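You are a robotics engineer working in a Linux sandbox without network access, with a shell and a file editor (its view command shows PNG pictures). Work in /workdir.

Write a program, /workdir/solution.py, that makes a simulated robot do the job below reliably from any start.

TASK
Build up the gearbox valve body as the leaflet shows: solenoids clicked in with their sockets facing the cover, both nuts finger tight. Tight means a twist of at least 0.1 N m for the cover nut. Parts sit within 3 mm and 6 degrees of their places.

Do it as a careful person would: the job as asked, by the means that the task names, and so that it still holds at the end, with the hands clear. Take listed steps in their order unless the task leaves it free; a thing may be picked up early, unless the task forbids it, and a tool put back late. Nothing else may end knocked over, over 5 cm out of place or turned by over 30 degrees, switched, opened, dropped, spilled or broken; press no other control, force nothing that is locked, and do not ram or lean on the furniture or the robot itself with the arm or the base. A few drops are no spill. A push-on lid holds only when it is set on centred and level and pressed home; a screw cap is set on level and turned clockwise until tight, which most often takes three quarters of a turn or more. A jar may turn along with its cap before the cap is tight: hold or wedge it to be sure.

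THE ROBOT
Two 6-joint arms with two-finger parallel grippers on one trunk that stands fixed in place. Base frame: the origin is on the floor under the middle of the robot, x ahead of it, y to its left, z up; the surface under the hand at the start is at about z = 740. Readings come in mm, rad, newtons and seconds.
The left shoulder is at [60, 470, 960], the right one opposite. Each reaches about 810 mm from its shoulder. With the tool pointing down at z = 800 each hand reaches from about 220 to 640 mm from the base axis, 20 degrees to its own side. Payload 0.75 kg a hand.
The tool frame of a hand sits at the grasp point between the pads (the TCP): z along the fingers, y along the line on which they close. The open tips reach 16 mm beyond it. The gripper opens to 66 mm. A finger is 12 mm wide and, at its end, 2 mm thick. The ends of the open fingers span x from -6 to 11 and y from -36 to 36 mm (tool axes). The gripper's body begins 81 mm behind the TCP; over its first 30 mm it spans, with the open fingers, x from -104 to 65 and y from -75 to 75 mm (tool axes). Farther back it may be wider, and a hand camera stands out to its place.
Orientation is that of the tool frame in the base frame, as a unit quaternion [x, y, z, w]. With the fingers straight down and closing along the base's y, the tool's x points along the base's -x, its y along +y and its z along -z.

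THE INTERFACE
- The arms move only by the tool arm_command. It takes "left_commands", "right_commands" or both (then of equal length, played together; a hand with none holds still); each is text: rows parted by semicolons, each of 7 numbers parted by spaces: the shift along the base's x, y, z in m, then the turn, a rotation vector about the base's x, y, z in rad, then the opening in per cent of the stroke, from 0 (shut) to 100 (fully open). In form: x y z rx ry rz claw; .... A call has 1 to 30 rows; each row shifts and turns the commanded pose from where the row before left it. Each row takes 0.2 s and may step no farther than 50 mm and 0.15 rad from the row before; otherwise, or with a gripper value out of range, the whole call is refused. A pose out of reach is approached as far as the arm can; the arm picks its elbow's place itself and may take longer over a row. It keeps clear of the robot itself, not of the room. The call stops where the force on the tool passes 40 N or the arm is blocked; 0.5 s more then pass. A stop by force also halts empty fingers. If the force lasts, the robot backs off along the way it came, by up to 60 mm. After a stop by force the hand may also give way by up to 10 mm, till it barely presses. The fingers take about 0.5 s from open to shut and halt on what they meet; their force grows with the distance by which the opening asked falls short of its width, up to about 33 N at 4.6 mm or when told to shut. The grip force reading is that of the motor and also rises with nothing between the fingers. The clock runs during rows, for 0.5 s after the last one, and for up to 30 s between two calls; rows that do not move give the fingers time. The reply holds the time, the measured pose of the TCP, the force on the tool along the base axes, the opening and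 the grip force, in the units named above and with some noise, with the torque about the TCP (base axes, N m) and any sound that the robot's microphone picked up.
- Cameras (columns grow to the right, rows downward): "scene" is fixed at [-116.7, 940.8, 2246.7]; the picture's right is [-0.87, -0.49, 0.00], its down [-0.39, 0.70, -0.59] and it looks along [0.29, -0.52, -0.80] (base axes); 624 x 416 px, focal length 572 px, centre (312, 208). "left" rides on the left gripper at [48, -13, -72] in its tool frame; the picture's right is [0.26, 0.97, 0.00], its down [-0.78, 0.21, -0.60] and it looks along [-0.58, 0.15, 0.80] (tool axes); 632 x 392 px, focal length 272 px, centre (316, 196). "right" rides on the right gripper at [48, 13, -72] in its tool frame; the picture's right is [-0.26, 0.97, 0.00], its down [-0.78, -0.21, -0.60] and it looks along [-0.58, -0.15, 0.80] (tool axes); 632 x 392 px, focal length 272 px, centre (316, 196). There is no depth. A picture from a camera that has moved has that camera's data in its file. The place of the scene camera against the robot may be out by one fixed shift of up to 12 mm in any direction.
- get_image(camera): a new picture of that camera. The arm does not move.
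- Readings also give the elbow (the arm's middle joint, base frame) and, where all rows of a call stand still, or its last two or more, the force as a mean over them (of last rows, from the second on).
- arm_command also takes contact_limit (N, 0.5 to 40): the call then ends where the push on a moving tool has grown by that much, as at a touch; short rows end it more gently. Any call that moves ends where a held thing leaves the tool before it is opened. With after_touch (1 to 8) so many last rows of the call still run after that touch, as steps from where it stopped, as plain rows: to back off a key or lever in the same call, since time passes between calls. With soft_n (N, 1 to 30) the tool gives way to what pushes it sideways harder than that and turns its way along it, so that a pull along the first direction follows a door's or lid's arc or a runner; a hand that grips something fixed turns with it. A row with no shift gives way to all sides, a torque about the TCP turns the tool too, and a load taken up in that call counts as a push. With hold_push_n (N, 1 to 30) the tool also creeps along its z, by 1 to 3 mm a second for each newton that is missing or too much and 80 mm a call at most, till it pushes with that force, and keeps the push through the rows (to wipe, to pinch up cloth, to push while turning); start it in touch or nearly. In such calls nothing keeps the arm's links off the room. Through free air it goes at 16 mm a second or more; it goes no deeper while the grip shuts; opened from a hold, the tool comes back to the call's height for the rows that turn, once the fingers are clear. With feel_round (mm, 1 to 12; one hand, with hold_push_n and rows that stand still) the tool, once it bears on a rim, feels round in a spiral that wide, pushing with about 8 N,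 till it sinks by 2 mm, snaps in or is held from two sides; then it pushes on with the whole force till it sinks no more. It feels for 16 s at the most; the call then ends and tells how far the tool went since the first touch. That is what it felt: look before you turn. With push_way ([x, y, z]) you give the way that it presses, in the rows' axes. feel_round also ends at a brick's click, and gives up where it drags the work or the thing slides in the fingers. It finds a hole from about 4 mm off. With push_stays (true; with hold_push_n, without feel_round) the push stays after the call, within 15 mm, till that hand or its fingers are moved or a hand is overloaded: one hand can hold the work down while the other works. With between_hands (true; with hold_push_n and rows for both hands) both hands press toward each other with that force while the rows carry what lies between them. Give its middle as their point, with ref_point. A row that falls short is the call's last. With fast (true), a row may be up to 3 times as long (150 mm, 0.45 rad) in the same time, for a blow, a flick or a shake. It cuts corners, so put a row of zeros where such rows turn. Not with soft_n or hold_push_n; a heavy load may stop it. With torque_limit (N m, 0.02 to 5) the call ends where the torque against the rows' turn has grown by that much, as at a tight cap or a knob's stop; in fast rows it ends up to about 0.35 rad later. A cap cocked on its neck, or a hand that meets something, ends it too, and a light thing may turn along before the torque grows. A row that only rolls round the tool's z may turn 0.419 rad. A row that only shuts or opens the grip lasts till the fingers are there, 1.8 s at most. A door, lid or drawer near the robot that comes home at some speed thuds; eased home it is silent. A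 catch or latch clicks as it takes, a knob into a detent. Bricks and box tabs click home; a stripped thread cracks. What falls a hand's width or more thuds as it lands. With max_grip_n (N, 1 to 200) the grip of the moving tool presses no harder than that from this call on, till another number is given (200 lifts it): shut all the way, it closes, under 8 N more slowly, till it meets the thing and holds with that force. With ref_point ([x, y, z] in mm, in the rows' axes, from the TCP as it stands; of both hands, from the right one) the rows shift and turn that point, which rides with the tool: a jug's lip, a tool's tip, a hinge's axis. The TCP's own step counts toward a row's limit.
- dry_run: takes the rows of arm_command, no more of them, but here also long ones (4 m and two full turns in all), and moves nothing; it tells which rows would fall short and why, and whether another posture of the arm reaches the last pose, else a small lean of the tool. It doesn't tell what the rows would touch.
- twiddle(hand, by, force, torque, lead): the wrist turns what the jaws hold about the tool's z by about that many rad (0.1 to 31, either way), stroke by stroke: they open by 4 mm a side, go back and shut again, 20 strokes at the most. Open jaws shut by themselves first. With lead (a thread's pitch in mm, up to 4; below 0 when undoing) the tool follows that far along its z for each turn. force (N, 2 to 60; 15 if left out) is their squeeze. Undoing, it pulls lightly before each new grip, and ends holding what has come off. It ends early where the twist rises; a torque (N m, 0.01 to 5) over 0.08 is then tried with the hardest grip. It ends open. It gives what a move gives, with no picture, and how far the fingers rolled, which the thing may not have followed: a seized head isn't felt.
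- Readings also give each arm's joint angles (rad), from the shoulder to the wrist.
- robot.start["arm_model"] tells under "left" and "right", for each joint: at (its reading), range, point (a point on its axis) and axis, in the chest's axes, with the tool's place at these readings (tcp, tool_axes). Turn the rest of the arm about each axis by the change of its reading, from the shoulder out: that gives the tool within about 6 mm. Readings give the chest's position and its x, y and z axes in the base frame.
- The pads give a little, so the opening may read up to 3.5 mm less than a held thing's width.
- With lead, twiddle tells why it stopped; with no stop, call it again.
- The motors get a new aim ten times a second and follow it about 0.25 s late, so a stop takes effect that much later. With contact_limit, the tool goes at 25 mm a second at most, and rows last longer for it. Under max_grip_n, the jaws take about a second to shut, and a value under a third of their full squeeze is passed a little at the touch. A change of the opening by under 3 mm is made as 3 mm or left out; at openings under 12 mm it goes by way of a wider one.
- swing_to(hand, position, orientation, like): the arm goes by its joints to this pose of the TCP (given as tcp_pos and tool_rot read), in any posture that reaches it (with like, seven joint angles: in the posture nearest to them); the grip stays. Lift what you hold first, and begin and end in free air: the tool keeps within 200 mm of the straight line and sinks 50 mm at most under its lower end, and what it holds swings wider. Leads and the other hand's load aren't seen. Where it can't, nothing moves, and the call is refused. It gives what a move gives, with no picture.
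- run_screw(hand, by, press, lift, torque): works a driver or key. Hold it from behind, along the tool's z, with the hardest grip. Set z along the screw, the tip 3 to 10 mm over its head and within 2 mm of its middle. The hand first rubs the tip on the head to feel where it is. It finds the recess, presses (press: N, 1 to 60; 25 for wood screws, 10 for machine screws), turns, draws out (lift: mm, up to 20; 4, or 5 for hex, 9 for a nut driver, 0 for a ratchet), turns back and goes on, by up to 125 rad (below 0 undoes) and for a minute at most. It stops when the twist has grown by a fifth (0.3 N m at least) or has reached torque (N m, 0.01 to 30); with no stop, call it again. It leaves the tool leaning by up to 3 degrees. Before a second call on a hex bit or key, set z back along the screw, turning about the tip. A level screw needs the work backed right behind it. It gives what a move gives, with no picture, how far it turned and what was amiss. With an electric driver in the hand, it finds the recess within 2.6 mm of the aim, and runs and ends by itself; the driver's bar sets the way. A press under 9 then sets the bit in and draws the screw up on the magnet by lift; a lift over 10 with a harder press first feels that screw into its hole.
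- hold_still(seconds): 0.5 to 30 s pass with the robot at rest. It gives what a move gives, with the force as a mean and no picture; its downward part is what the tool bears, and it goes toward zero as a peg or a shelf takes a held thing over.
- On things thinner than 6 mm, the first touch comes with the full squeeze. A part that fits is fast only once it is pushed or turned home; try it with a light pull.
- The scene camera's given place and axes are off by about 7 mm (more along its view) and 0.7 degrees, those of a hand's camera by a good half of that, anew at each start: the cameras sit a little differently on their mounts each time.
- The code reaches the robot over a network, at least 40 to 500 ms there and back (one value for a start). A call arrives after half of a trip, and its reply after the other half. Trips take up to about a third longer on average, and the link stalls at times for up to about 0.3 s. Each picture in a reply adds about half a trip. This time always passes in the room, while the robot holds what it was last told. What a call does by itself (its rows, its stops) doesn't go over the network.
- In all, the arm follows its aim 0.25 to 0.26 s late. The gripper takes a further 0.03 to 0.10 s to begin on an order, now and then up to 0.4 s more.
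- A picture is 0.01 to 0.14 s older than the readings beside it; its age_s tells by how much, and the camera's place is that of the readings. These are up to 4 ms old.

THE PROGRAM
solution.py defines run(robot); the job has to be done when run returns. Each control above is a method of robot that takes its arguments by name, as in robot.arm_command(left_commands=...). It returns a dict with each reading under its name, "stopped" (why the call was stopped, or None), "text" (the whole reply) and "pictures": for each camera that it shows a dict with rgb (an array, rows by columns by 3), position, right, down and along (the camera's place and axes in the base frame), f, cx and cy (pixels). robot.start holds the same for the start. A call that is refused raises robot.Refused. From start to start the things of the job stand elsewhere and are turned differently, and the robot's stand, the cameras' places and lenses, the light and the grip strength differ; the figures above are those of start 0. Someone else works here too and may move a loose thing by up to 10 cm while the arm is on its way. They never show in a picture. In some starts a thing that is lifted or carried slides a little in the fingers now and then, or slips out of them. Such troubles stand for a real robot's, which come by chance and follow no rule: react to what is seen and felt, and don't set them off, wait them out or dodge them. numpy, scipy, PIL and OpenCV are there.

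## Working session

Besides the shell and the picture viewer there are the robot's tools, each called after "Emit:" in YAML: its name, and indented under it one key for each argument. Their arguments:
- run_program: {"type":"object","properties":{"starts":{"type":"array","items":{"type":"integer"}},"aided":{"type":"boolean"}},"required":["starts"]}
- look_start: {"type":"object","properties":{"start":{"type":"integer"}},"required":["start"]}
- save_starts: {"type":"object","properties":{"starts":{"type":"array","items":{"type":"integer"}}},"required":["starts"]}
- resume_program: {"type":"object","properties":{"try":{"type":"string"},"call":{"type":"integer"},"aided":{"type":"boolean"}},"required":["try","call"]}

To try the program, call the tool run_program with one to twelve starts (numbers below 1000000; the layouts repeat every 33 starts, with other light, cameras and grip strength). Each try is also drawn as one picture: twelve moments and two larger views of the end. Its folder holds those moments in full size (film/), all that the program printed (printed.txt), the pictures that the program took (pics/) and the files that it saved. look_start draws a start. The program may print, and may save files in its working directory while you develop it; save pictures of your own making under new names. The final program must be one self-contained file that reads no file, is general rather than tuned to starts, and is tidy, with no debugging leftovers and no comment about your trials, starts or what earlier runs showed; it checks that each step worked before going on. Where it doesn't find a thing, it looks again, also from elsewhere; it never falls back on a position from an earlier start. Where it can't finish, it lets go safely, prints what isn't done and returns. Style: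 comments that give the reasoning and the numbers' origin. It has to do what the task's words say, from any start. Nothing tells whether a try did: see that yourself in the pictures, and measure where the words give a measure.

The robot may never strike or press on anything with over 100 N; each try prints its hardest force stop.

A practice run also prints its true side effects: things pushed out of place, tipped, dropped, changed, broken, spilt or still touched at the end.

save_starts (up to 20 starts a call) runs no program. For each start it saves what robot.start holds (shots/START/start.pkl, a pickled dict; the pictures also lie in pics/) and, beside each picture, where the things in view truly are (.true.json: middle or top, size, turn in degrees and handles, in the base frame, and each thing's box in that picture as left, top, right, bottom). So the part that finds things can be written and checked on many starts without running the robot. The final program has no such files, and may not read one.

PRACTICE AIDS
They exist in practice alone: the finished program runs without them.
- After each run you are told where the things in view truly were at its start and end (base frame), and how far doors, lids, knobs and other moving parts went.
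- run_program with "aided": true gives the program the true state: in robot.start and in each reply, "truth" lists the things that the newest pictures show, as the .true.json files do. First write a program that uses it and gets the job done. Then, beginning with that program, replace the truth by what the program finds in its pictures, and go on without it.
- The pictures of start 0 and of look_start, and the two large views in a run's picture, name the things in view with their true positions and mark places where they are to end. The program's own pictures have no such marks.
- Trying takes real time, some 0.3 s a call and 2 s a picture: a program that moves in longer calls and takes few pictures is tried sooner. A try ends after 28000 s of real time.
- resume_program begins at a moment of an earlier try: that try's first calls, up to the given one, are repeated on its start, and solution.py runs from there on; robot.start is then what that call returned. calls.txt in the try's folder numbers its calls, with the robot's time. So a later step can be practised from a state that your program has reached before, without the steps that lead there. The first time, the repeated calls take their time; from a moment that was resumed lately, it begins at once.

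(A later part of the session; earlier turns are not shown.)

Emit:
run_program:
  starts: [0,7,20,2]
  aided: true

```text
start 0: the program ran to its end; ended at 1497 s after 995 calls; force stops 2, the hardest at 44 N; side effects: none; picture: runs/019_start0/film.png
truly, at the start (base frame, mm): accumulator piston middle [607.0, -87.0, 752.0], turned -97.0 degrees; coil spring middle [381.0, -180.0, 762.0], turned -59.0 degrees; accumulator piston middle [589.0, -137.0, 752.0], turned -99.0 degrees; coil spring middle [408.0, -223.0, 762.0], turned -59.0 degrees; accumulator piston middle [580.0, -229.0, 752.0], turned -61.0 degrees; coil spring middle [355.0, -137.0, 762.0], turned -59.0 degrees; oil screen middle [305.0, -151.0, 766.0], turned -59.0 degrees; oil screen middle [326.0, -185.0, 766.0], turned -59.0 degrees; feed pipe middle [361.0, -242.0, 772.0], turned -59.0 degrees; accumulator cover middle [609.0, 335.0, 755.0], turned -104.0 degrees; shift solenoid middle [415.0, 468.0, 781.0], turned -59.0 degrees; shift solenoid middle [442.0, 425.0, 781.0], turned -59.0 degrees; shift solenoid middle [468.0, 383.0, 781.0], turned -59.0 degrees; shift solenoid middle [361.0, 435.0, 781.0], turned -59.0 degrees; shift solenoid middle [387.0, 392.0, 781.0], turned -59.0 degrees; shift solenoid middle [413.0, 349.0, 781.0], turned -59.0 degrees
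truly, at the end (base frame, mm): accumulator piston middle [607.0, -87.0, 752.0], turned -97.0 degrees; coil spring middle [381.0, -180.0, 762.0], turned -59.0 degrees; accumulator piston middle [589.0, -137.0, 752.0], turned -99.0 degrees; coil spring middle [408.0, -223.0, 762.0], turned -59.0 degrees; accumulator piston middle [580.0, -229.0, 752.0], turned -61.0 degrees; coil spring middle [355.0, -137.0, 762.0], turned -59.0 degrees; oil screen middle [305.0, -151.0, 766.0], turned -59.0 degrees; oil screen middle [326.0, -185.0, 766.0], turned -59.0 degrees; feed pipe middle [361.0, -242.0, 772.0], turned -59.0 degrees; accumulator cover middle [458.0, 115.0, 807.0], turned 90.0 degrees; shift solenoid middle [415.0, 468.0, 781.0], turned -59.0 degrees; shift solenoid middle [442.0, 425.0, 781.0], turned -59.0 degrees; shift solenoid middle [468.0, 383.0, 781.0], turned -59.0 degrees; shift solenoid middle [361.0, 435.0, 781.0], turned -59.0 degrees; shift solenoid middle [387.0, 392.0, 781.0], turned -59.0 degrees; cover nut middle [458.0, 193.0, 826.0], turned 18.0 degrees
Traceback (most recent call last):
  File "solution.py", line 1415, in run
    try: _run(_Rec(robot))
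         ~~~~^^^^^^^^^^^^^
  File "solution.py", line 1383, in run
    job.fit(seat)
    ~~~~~~~^^^^^^
  File "solution.py", line 1368, in fit
    raise Trouble(f"the {seat.paint} {seat.kind.name} could not be brought to its place")
<run_path>.Trouble: the brass nut could not be brought to its place

start 7: the program ran to its end; ended at 128 s after 79 calls; force stops 0; side effects: none; picture: runs/019_start7/film.png
truly, at the start (base frame, mm): accumulator piston middle [514.0, -257.0, 752.0], turned -97.0 degrees; coil spring middle [402.0, -297.0, 762.0], turned -65.0 degrees; accumulator piston middle [572.0, -229.0, 752.0], turned -76.0 degrees; coil spring middle [422.0, -343.0, 762.0], turned -65.0 degrees; accumulator piston middle [701.0, -271.0, 752.0], turned -69.0 degrees; coil spring middle [381.0, -252.0, 762.0], turned -65.0 degrees; oil screen middle [329.0, -259.0, 766.0], turned -65.0 degrees; oil screen middle [346.0, -296.0, 766.0], turned -65.0 degrees; feed pipe middle [374.0, -356.0, 772.0], turned -65.0 degrees; accumulator cover middle [669.0, 131.0, 755.0], turned -80.0 degrees; shift solenoid middle [474.0, 302.0, 781.0], turned -119.0 degrees; shift solenoid middle [449.0, 258.0, 781.0], turned -119.0 degrees; shift solenoid middle [425.0, 215.0, 781.0], turned -119.0 degrees; shift solenoid middle [418.0, 333.0, 781.0], turned -119.0 degrees; shift solenoid middle [393.0, 289.0, 781.0], turned -119.0 degrees; shift solenoid middle [369.0, 246.0, 781.0], turned -119.0 degrees
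truly, at the end (base frame, mm): accumulator piston middle [514.0, -257.0, 752.0], turned -97.0 degrees; coil spring middle [402.0, -297.0, 762.0], turned -65.0 degrees; accumulator piston middle [572.0, -229.0, 752.0], turned -76.0 degrees; coil spring middle [422.0, -343.0, 762.0], turned -65.0 degrees; accumulator piston middle [701.0, -271.0, 752.0], turned -69.0 degrees; coil spring middle [381.0, -252.0, 762.0], turned -65.0 degrees; oil screen middle [329.0, -259.0, 766.0], turned -65.0 degrees; oil screen middle [346.0, -296.0, 766.0], turned -65.0 degrees; feed pipe middle [374.0, -356.0, 772.0], turned -65.0 degrees; accumulator cover middle [689.0, 131.0, 755.0], turned -75.0 degrees; shift solenoid middle [474.0, 302.0, 781.0], turned -119.0 degrees; shift solenoid middle [449.0, 258.0, 781.0], turned -119.0 degrees; shift solenoid middle [425.0, 215.0, 781.0], turned -119.0 degrees; shift solenoid middle [393.0, 289.0, 781.0], turned -119.0 degrees; shift solenoid middle [369.0, 246.0, 781.0], turned -119.0 degrees; cover nut middle [676.0, -216.0, 746.0], turned -74.0 degrees
Traceback (most recent call last):
  File "solution.py", line 1415, in run
    try: _run(_Rec(robot))
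         ~~~~^^^^^^^^^^^^^
  File "solution.py", line 1383, in run
    job.fit(seat)
    ~~~~~~~^^^^^^
  File "solution.py", line 1348, in fit
    carry = plan(bench, self.arms, [part for part in parts if part.stops] or parts, seat)
  File "solution.py", line 989, in plan
    raise Trouble("no grip reaches both the part and its place")
<run_path>.Trouble: no grip reaches both the part and its place

start 20: the program ran to its end; ended at 1028 s after 677 calls; force stops 1, the hardest at 40 N; side effects: none; picture: runs/019_start20/film.png
truly, at the start (base frame, mm): accumulator piston middle [580.0, -220.0, 752.0], turned -58.0 degrees; coil spring middle [459.0, -334.0, 762.0], turned -62.0 degrees; accumulator piston middle [554.0, -294.0, 752.0], turned -115.0 degrees; coil spring middle [482.0, -378.0, 762.0], turned -62.0 degrees; accumulator piston middle [569.0, -358.0, 752.0], turned -97.0 degrees; coil spring middle [435.0, -290.0, 762.0], turned -62.0 degrees; oil screen middle [384.0, -300.0, 766.0], turned -62.0 degrees; oil screen middle [403.0, -335.0, 766.0], turned -62.0 degrees; feed pipe middle [434.0, -394.0, 772.0], turned -62.0 degrees; accumulator cover middle [639.0, 278.0, 755.0], turned -128.0 degrees; shift solenoid middle [481.0, 300.0, 781.0], turned -92.0 degrees; shift solenoid middle [480.0, 250.0, 781.0], turned -92.0 degrees; shift solenoid middle [478.0, 200.0, 781.0], turned -92.0 degrees; shift solenoid middle [417.0, 302.0, 781.0], turned -92.0 degrees; shift solenoid middle [416.0, 252.0, 781.0], turned -92.0 degrees; shift solenoid middle [414.0, 202.0, 781.0], turned -92.0 degrees
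truly, at the end (base frame, mm): accumulator piston middle [580.0, -220.0, 752.0], turned -58.0 degrees; coil spring middle [459.0, -334.0, 762.0], turned -62.0 degrees; accumulator piston middle [554.0, -294.0, 752.0], turned -115.0 degrees; coil spring middle [482.0, -378.0, 762.0], turned -62.0 degrees; accumulator piston middle [569.0, -358.0, 752.0], turned -97.0 degrees; coil spring middle [435.0, -290.0, 762.0], turned -62.0 degrees; oil screen middle [384.0, -300.0, 766.0], turned -62.0 degrees; oil screen middle [403.0, -335.0, 766.0], turned -62.0 degrees; feed pipe middle [434.0, -394.0, 772.0], turned -62.0 degrees; accumulator cover middle [458.0, 15.0, 807.0], turned 90.0 degrees; shift solenoid middle [478.0, 200.0, 781.0], turned -92.0 degrees; shift solenoid middle [414.0, 202.0, 781.0], turned -92.0 degrees; cover nut middle [458.0, 93.0, 826.0], turned 31.0 degrees; cover nut middle [458.0, -63.0, 826.0], turned -168.0 degrees; spring holder middle [437.0, -345.0, 749.0], turned -62.0 degrees; solenoid holder middle [452.0, 251.0, 755.0], turned -92.0 degrees

start 2: the program ran to its end; ended at 130 s after 69 calls; force stops 0; side effects: vb cover is still touched; picture: runs/019_start2/film.png
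truly, at the start (base frame, mm): accumulator piston middle [496.0, -208.0, 752.0], turned -97.0 degrees; coil spring middle [407.0, -168.0, 762.0], turned -68.0 degrees; accumulator piston middle [539.0, -104.0, 752.0], turned -70.0 degrees; coil spring middle [426.0, -214.0, 762.0], turned -68.0 degrees; accumulator piston middle [581.0, -313.0, 752.0], turned -85.0 degrees; coil spring middle [389.0, -121.0, 762.0], turned -68.0 degrees; oil screen middle [337.0, -125.0, 766.0], turned -68.0 degrees; oil screen middle [352.0, -163.0, 766.0], turned -68.0 degrees; feed pipe middle [376.0, -225.0, 772.0], turned -68.0 degrees; accumulator cover middle [696.0, 295.0, 755.0], turned -101.0 degrees; shift solenoid middle [518.0, 425.0, 781.0], turned -83.0 degrees; shift solenoid middle [524.0, 376.0, 781.0], turned -83.0 degrees; shift solenoid middle [530.0, 326.0, 781.0], turned -83.0 degrees; shift solenoid middle [455.0, 418.0, 781.0], turned -83.0 degrees; shift solenoid middle [460.0, 368.0, 781.0], turned -83.0 degrees; shift solenoid middle [466.0, 319.0, 781.0], turned -83.0 degrees
truly, at the end (base frame, mm): coil spring middle [407.0, -168.0, 762.0], turned -68.0 degrees; accumulator piston middle [539.0, -104.0, 752.0], turned -70.0 degrees; accumulator piston middle [581.0, -313.0, 752.0], turned -85.0 degrees; coil spring middle [389.0, -121.0, 762.0], turned -68.0 degrees; oil screen middle [337.0, -125.0, 766.0], turned -68.0 degrees; oil screen middle [352.0, -163.0, 766.0], turned -68.0 degrees; feed pipe middle [376.0, -225.0, 772.0], turned -68.0 degrees; accumulator cover middle [680.0, 301.0, 816.0], turned -100.0 degrees; shift solenoid middle [518.0, 425.0, 781.0], turned -83.0 degrees; shift solenoid middle [524.0, 376.0, 781.0], turned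 -83.0 degrees; shift solenoid middle [530.0, 326.0, 781.0], turned -83.0 degrees; shift solenoid middle [455.0, 418.0, 781.0], turned -83.0 degrees; shift solenoid middle [460.0, 368.0, 781.0], turned -83.0 degrees; shift solenoid middle [466.0, 319.0, 781.0], turned -83.0 degrees; cover nut middle [522.0, -153.0, 746.0], turned -101.0 degrees; cover nut middle [534.0, -297.0, 746.0], turned -72.0 degrees
~~~~~~~~~^^^^^^^
  File "solution.py", line 1206, in set_down
    self.travel(arm, at(z=10) @ seat.T @ carry.last @ inv(arm.hold))
    ~~~~~~~~~~~^^^^^^^^^^^^^^^^^^^^^^^^^^^^^^^^^^^^^^^^^^^^^^^^^^^^^
  File "solution.py", line 1039, in travel
    self.guard(arm, arm.follow(arm.line(start, up, 22) + arm.arc(up, over, 32) + arm.line(over, T, 18)))
    ~~~~~~~~~~^^^^^^^^^^^^^^^^^^^^^^^^^^^^^^^^^^^^^^^^^^^^^^^^^^^^^^^^^^^^^^^^^^^^^^^^^^^^^^^^^^^^^^^^^^
  File "solution.py", line 1049, in guard
    raise Trouble("the hand was stopped on its way")
<run_path>.Trouble: the hand was stopped on its way
```

```bash
cd /workdir; wc -l src/*.py; cat src/a_geom.py; cat src/c_arm.py
```

```text
   86 src/a_geom.py
  189 src/b_vision.py
  284 src/c_arm.py
  290 src/d_parts.py
  141 src/e_plan.py
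  388 src/f_job.py
   41 src/x1.py
   44 src/x2.py
   58 src/x3.py
   53 src/x4.py
   20 src/x5.py
   12 src/x6.py
    6 src/x7.py
   21 src/x8.py
    6 src/x9.py
   54 src/xc.py
    5 src/xr.py
   35 src/z_dev.py
 1733 total
import collections
import functools
import itertools

import cv2
import numpy as np
from scipy.optimize import least_squares
from scipy.spatial.transform import Rotation

DEG = np.pi / 180
TABLE = -52.0  # the body's top lies 52 mm over the bench


class Trouble(Exception):
    """A step could not be done."""


# ---------------------------------------------------------------- poses (4 x 4 matrices)

def at(x=0.0, y=0.0, z=0.0):
    return np.array([[1, 0, 0, x], [0, 1, 0, y], [0, 0, 1, z], [0, 0, 0, 1.0]])


def rx(a):
    c, s = np.cos(a), np.sin(a)
    return np.array([[1, 0, 0, 0], [0, c, -s, 0], [0, s, c, 0], [0, 0, 0, 1.0]])


def ry(a):
    c, s = np.cos(a), np.sin(a)
    return np.array([[c, 0, s, 0], [0, 1, 0, 0], [-s, 0, c, 0], [0, 0, 0, 1.0]])


def rz(a):
    c, s = np.cos(a), np.sin(a)
    return np.array([[c, -s, 0, 0], [s, c, 0, 0], [0, 0, 1, 0], [0, 0, 0, 1.0]])


def pose(R, p):
    T = np.eye(4)
    T[:3, :3], T[:3, 3] = R, p
    return T


def inv(T):
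    return pose(T[:3, :3].T, -T[:3, :3].T @ T[:3, 3])


def apply(T, points):
    return np.asarray(points, float) @ T[:3, :3].T + T[:3, 3]


def nudge(T, d):
    """T shifted by d[:3] and turned about its own origin by the rotation vector d[3:]."""
    return pose(cv2.Rodrigues(np.array(d[3:], float))[0] @ T[:3, :3], T[:3, 3] + d[:3])


def gap(A, B):
    """The d for which nudge(A, d) is B."""
    return np.r_[B[:3, 3] - A[:3, 3], Rotation.from_matrix(B[:3, :3] @ A[:3, :3].T).as_rotvec()]


def heading(T):
    return np.arctan2(T[1, 0], T[0, 0])


def unit(v):
    return v / (np.linalg.norm(v, axis=-1, keepdims=True) + 1e-12)


def pointing(azimuth, tilt=0.0, lean=0.0):
    """Fingers down, tipped by tilt towards the azimuth (about the closing line), then by lean to its left."""
    return rz(azimuth) @ ry(np.pi - tilt) @ rx(-lean)


# ---------------------------------------------------------------- the valve body
# Measured by bundle adjustment on hand camera pictures. Rows are x, y; the radii are those of the chamfers' rims.

SOLENOID_HOLES = [(49.9, 105.0 - 42 * i) for i in range(6)]
BORES = [(-34.2, 75.1 - 40 * i) for i in range(3)]
SCREEN_HOLES = [(0.8, -80.0), (0.8, -115.0)]
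PIPE_HOLES = [(-49.2, -76.0), (-49.2, -120.0)]
STUDS, STUD_TOP = [(-34.2, 113.1), (-34.2, -42.9)], 36.5
HOLES = np.array([(*c, r) for cs, r in ((SOLENOID_HOLES, 8.95), (BORES, 16.05), (SCREEN_HOLES, 8.05), (PIPE_HOLES, 6.12))
                  for c in cs])
BODY_X, BODY_Y = (-69.3, 74.8), 135.15


# ---------------------------------------------------------------- one arm

# Link lengths and joint ranges, from robot.start["arm_model"]. The upper arm is cranked by CRANK.
UPPER_ARM, CRANK, FOREARM, HAND = 305.85, 0.19595, 300.0, 199.7
LONGEST_REACH = 598.0  # of the wrist; straighter than this, the elbow no longer follows well
# The wrist stays bent by 0.3 rad at least, as its two rolls line up at zero.
JOINT_LOW, JOINT_HIGH = np.array([[-2.9, -1.7, 0.1, -2.0, 0.3, -2.9], [2.9, 1.17, 2.9, 2.0, 2.1, 2.9]])
STIFFNESS = np.array([300.0, 280.0, 380.0, 60.0, 65.0, 60.0])  # N m / rad, roughly: torque over lag while pressing
STROKE = 66.0
# Unknowns of the calibration and how large they may be: six joint offsets, the camera's shift and turn on its
# mount, and the shift and turn of the robot's frame against the body.
SPREAD = np.array([0.002, 0.01, 0.01, 0.08, 0.08, 0.08] + [8] * 3 + [0.007] * 3 + [300, 300, 6, 0.3])


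def lead(q, way):
    """How far each joint's aim must lie ahead of where it is to stop, moving up (way 1) or down (way -1).

    Friction grows with the load, so the sag and the friction of shoulder and elbow both go by the links' levers.
    The factors are fitted to slow sweeps of each joint in free air.
    """
    a, b, c = np.sin([q[1] + CRANK, q[1] + q[2], q[1] + q[2] + q[4]])
    up = np.array([2.1, -7.4 * a - 1.7 * b, 1.1 * b - 4.4 * c, 3.0, 3.5 - 1.8 * c, 2.0])
    down = np.array([-2.1, -24.9 * a - 19.7 * b - 2.5 * c, -15.1 * b - 5.0 * c, -3.0, -3.5 - 1.8 * c, -2.0])
    return np.where(way > 0, up, down) / 1000


def eased(length, pace):
    """Fractions of a way, one for each row, that start and end gently and step about pace at the most."""
    count = max(1, int(np.ceil(1.4 * length / pace)))
    u = np.arange(1, count + 1) / count
    return 0.75 * (1 - np.cos(np.pi * u)) / 2 + 0.25 * u


class Arm:
    """An arm with its hand camera. Poses are the true ones in the body's frame; q are joint readings.

    The readings are off by a constant angle in each joint, so these are worked out from pictures of the body.
    """

    def __init__(self, robot, name):
        self.robot, self.name, self.side = robot, name, (-1 if name == "left" else 1)
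        self.shoulder = np.array([60.0, -470.0 * self.side, 960.0])
        self.mount = rz(15 * DEG * self.side) @ at(51, 0, -72.3) @ ry(-36.7 * DEG) @ rz(np.pi / 2)
        self.errors, self.sights, self.fingers, self.tint = np.zeros(16), [], None, np.ones(3)
        self.way, self.trim, self.opening, self.parked = np.ones(6), np.zeros(6), STROKE, False
        self.part = self.hold = None  # what the hand holds, and its pose in the tool frame
        self.snapped = False  # whether a snap has been heard since this was last cleared
        self.read(robot.start)
        self.aim = self.q.copy()

    # -- kinematics

    def links(self, q):
        """The frames after each joint, in the robot's frame."""
        s, frames, T = self.side, [], at(*self.shoulder)
        for step in (rz(s * q[0]), ry(q[1] + CRANK), at(z=UPPER_ARM) @ ry(q[2] - CRANK), at(z=FOREARM) @ rz(s * q[3]),
                     ry(q[4]), rz(s * q[5]) @ at(z=HAND)):
            T = T @ step
            frames.append(T)
        return frames

    def chain(self, q):
        return self.links(q)[-1]

    def unchain(self, T, longest=np.inf):
        """The joint angles for a pose in the robot's frame, and the distance from shoulder to wrist that it needs."""
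        w = T[:3, 3] - HAND * T[:3, 2] - self.shoulder
        waist, reach = np.arctan2(w[1], w[0]), np.linalg.norm(w)
        bend = np.arccos(np.clip((min(reach, longest) ** 2 - UPPER_ARM ** 2 - FOREARM ** 2) / (2 * UPPER_ARM * FOREARM), -1, 1))
        lift = np.arctan2(np.hypot(w[0], w[1]), w[2]) - np.arctan2(FOREARM * np.sin(bend), UPPER_ARM + FOREARM * np.cos(bend))
        M = (rz(waist) @ ry(lift + bend))[:3, :3].T @ T[:3, :3]
        return np.array([self.side * waist, lift - CRANK, bend + CRANK, self.side * np.arctan2(M[1, 2], M[0, 2]),
                         np.arccos(np.clip(M[2, 2], -1, 1)), self.side * np.arctan2(M[2, 1], -M[2, 0])]), reach

    def base(self, errors=None):
        """The robot's frame in that of the body, which stands about 490 mm ahead with its top at 792 mm."""
        e = self.errors if errors is None else errors
        return at(*e[12:15]) @ rz(e[15]) @ at(-490, -30, -792)

    def tool(self, q=None, errors=None):
        e = self.errors if errors is None else errors
        return self.base(e) @ self.chain((self.q if q is None else q) + e[:6])

    def camera(self, errors=None):
        """The camera's pose in the tool frame."""
        return nudge(self.mount, (self.errors if errors is None else errors)[6:12])

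    def joints(self, T):
        q, reach = self.unchain(inv(self.base()) @ T, LONGEST_REACH)
        return q - self.errors[:6], reach

    def reaches(self, T):
        q, reach = self.joints(T)
        return reach < LONGEST_REACH and (q > JOINT_LOW).all() and (q < JOINT_HIGH).all()

    def outward(self, point):
        """The azimuth from the shoulder to a point."""
        d = np.asarray(point)[:2] - apply(self.base(), self.shoulder)[:2]
        return np.arctan2(d[1], d[0])

    def tipped(self, T, point):
        """T, tipped about the point by up to 4 degrees where that spares the arm its last 20 mm of reach."""
        out = self.outward(point)
        tip = np.clip((self.joints(T)[1] - 578) / HAND, 0, 4 * DEG)
        return at(*point) @ rz(out) @ ry(-tip) @ rz(-out) @ inv(at(*point)) @ T

    def jacobian(self, point):
        """Shift of a point that rides on the tool, and the tool's turn, for each joint's turn."""
        frames = [self.base() @ T for T in self.links(self.q + self.errors[:6])]
        axes = [T[:3, k] * (self.side if k == 2 else 1) for T, k in zip(frames, (2, 1, 1, 2, 1, 2))]
        return np.array([np.r_[np.cross(a, point - T[:3, 3]), a] for a, T in zip(axes, frames)]).T

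    # -- moving

    def read(self, reply):
        self.reply = reply
        self.snapped |= "snap" in reply.get("text", "")
        self.q = self.unchain(pose(Rotation.from_quat(reply[self.name + "_tool_rot"]).as_matrix(), reply[self.name + "_tcp_pos"]))[0]
        self.width = reply[self.name + "_opening"]

    def swing(self, T):
        """Goes to T in free air. Unlike rows, this also tells exactly what the commanded pose is."""
        q = self.joints(T)[0]
        self.way = np.sign(q - self.q)
        self.aim = q + lead(q, self.way)
        A = self.chain(self.aim)
        self.read(self.robot.swing_to(hand=self.name, position=A[:3, 3].tolist(),
                                      orientation=Rotation.from_matrix(A[:3, :3]).as_quat().tolist()))

    def rows(self, a, b):
        """Rows from one joint aim to another, within the limits of 50 mm and 0.15 rad a row (0.419 for a pure roll)."""
        d = gap(self.chain(a), self.chain(b))
        most = 0.41 if (a[:5] == b[:5]).all() else 0.145
        if np.linalg.norm(d[:3]) < 48 and np.linalg.norm(d[3:]) < most and abs(b - a).max() < 0.5:
            return [d / [1000, 1000, 1000, 1, 1, 1]]
        return self.rows(a, (a + b) / 2) + self.rows((a + b) / 2, b)

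    def send(self, aims, **options):
        """Plays joint aims as rows. Returns False where the robot stopped them or fell short."""
        claw = np.clip(100 * self.opening / STROKE, 0, 100)
        rows = [row for a, b in zip([self.aim] + aims, aims) for row in self.rows(a, b)]
        for first in range(0, len(rows), 30):
            text = ";".join(" ".join(f"{v:.6f}" for v in (*row, claw)) for row in rows[first:first + 30])
            self.read(self.robot.arm_command(**{self.name + "_commands": text}, **options))
            if self.reply["stopped"] or "out of reach" in self.reply["text"]:
                self.aim = self.q.copy()  # after a stop the commanded pose is the measured one
                return False
        self.aim = aims[-1]
        return True

    def follow(self, path, extra=0.0, **options):
        """Moves through joint readings, each aim set ahead by the friction and sag to be expected."""
        aims, last = [], self.q
        for q in path:
            moving = abs(q - last) > 0.0015
            self.way, last = np.where(moving, np.sign(q - last), self.way), np.where(moving, q, last)
            aims.append(q + lead(q, self.way) + self.trim + extra)
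        return self.send(aims, **options)

    def line(self, start, end, pace):
        d = gap(start, end)
        return [self.joints(nudge(start, u * d))[0] for u in eased(max(np.linalg.norm(d[:3]), 250 * np.linalg.norm(d[3:])), pace)]

    def arc(self, start, end, pace):
        """A way that is straight in the joints, and so stays within reach."""
        a, b = self.joints(start)[0], self.joints(end)[0]
        length = max(np.linalg.norm(gap(start, end)[:3]), 250 * abs(b - a).max())
        return [a + u * (b - a) for u in eased(length, pace)]

    def move(self, T, pace=25.0, **options):
        return self.follow(self.line(self.tool(), T, pace), **options)

    def settle(self, T, point=(0, 0, 0), tolerance=0.7, height=1.5):
        """Corrects until the point (tool frame) is within tolerance sideways and within height of where T puts it.

        Each move scatters by about half a millimetre, and by more far out, so the tolerances widen with each try.
        """
        for ease in 1.12 ** np.arange(12):
            now = self.tool()
            miss = np.r_[apply(T, point) - apply(now, point), gap(now, T)[3:]]
            if max(np.hypot(*miss[:2]) / tolerance, abs(miss[2]) / height, np.linalg.norm(miss[3:]) / 0.02) < ease:
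                return True
            # Damped, since the aims scatter by some mrad in a way that hardly moves the tool.
            J = self.jacobian(apply(now, point)) * np.array([1, 1, 0.5, 60, 60, 60])[:, None]
            step = np.linalg.solve(J.T @ J + 50.0 ** 2 * np.eye(6), J.T @ (miss * [1, 1, 0.5, 60, 60, 60]))
            self.way = np.where(abs(step) > [0.0005, 0.002, 0.001, 0.001, 0.001, 0.002], np.sign(step), self.way)
            self.trim = np.clip(self.trim + 0.5 * step, -0.03, 0.03)
            q = self.joints(T)[0]
            if not self.send([q + lead(q, self.way) + self.trim]):
                break
        return False

    def slide(self, T, start, end, point, most):
        """Moves T's height from start to end while a part in the hand runs in its hole through the point.

        An aim that runs ahead of a soft arm also pushes sideways and wedges the part. So each step is short and
        begins where the hand has got to, and where it sticks a straight force is added, up to most newtons.
        """
        way, force = np.sign(end - start), 0.0
        for _ in range(12):
            here = gap(T, self.tool())[2]
            if way * (end - here) < 2.5:
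                return True
            there = here + np.clip(end - here, -12, 12)
            went = self.follow(self.line(at(z=here) @ T, at(z=there) @ T, 5), self.give(point, -way * force))
            stuck = way * (gap(T, self.tool())[2] - here) < 0.3 * abs(there - here)
            note('      slide', here, there, force, gap(T, self.tool())[:3], np.array(self.reply[self.name + '_wrist_force']))
            if not went or stuck and force >= most:
                break
            force = min(most, force + 5) if stuck else max(0.0, force - 5)
        return False

    def roll(self, angle, pace=0.4, **options):
        """Turns the last joint alone to this reading."""
        angles = np.linspace(self.aim[5], angle, 2 + int(abs(angle - self.aim[5]) / pace))[1:]
        return self.send([np.r_[self.aim[:5], a] for a in angles], **options)

    def grip(self, opening, force=200):
        """Sets the opening in mm and returns the width that the fingers stop at."""
        self.opening = opening
        self.send([self.aim], max_grip_n=force)
        return self.width

    def give(self, point, force):
        """How far the joints give under a downward push of this force at the point."""
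        return self.jacobian(np.array(point, float))[:3].T @ [0, 0, -force] / 1000 / STIFFNESS

    def press(self, T, point, force):
        q = self.joints(T)[0]
        return self.send([q + lead(q, self.way) + self.trim + self.give(point, force)] * 2)

    def relax(self):
        """Takes the push off, so that the hand stays put when it lets go."""
        self.send([self.q + (lead(self.q, np.ones(6)) + lead(self.q, -np.ones(6))) / 2 + self.trim])

    # -- looking

    def look(self):
        picture = self.robot.get_image(camera=self.name)["pictures"][self.name]
        return View(picture["rgb"] / self.tint, picture["f"], (picture["cx"], picture["cy"]), self.tool() @ self.camera(), self.tool(), self.width)

    def facing(self, point, attitude, distance, row=110.0):
        """The tool pose with this attitude that shows the point in that picture row, which the fingers leave free."""
        ray = unit(np.array([0, (row - 196) / 272, 1]))
        return at(*(np.array(point) - apply(attitude @ self.camera(), distance * ray))) @ attitude

    def learn(self, view, fit):
        """Takes a sight of the body into the calibration and moves the view to where it then stands."""
        # The readings are good to about 0.25 mm and 1.2 mrad at the tool.
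        lever = np.eye(6)
        lever[:3, 3:] = np.cross(np.eye(3), fit.T[:3, 3] - self.tool()[:3, 3]).T
        cov = 0.3 * fit.cov + lever @ np.diag([0.25 ** 2] * 3 + [0.0012 ** 2] * 3) @ lever.T
        self.sights.append((self.q.copy(), inv(view.T) @ fit.T, np.linalg.cholesky(np.linalg.inv(cov)).T))
        self.calibrate()
        view.tool, view.T = self.tool(), self.tool() @ self.camera()

    def calibrate(self):
        def misses(x):
            e = x * SPREAD
            camera = self.camera(e)
            out = [x] + [weight @ gap(np.eye(4), self.tool(q, e) @ camera @ seen) for q, seen, weight in self.sights[-30:]]
            if self.fingers:
                out.append(self.fingers[1] @ gap(np.eye(4), camera @ self.fingers[0]))
            return np.concatenate(out)

        self.errors = least_squares(misses, self.errors / SPREAD, loss="soft_l1", f_scale=2.0, x_scale="jac", max_nfev=12).x * SPREAD

    def learn_fingers(self, views):
        """Finds the camera's place against the open fingers, which alone stay dark in all of the views."""
        view = views[-1]
        view = View(view.rgb, view.f, view.centre + 0.5, self.mount, np.eye(4), STROKE)
        fit = fit_fingers(view, np.median([v.rgb.max(2) for v in views], 0).astype(np.float32))
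        if fit.share > 0.6:
            self.fingers = (inv(self.mount) @ fit.T, np.linalg.cholesky(np.linalg.inv(0.3 * fit.cov)).T)
            self.calibrate()

    def learn_tint(self, views):
        """The body's top is neutral grey, which tells the camera's colour cast."""
        places = np.array(list(itertools.product(range(-15, 35, 5), range(-60, 120, 5), [0])), float)
        colours = np.vstack([sample(view.rgb, view.project(places)[None])[0] for view in views])
        colours = colours[colours.sum(1) > np.nanmedian(colours.sum(1))]
        self.tint = np.median(colours / colours.mean(1, keepdims=True), 0)
```

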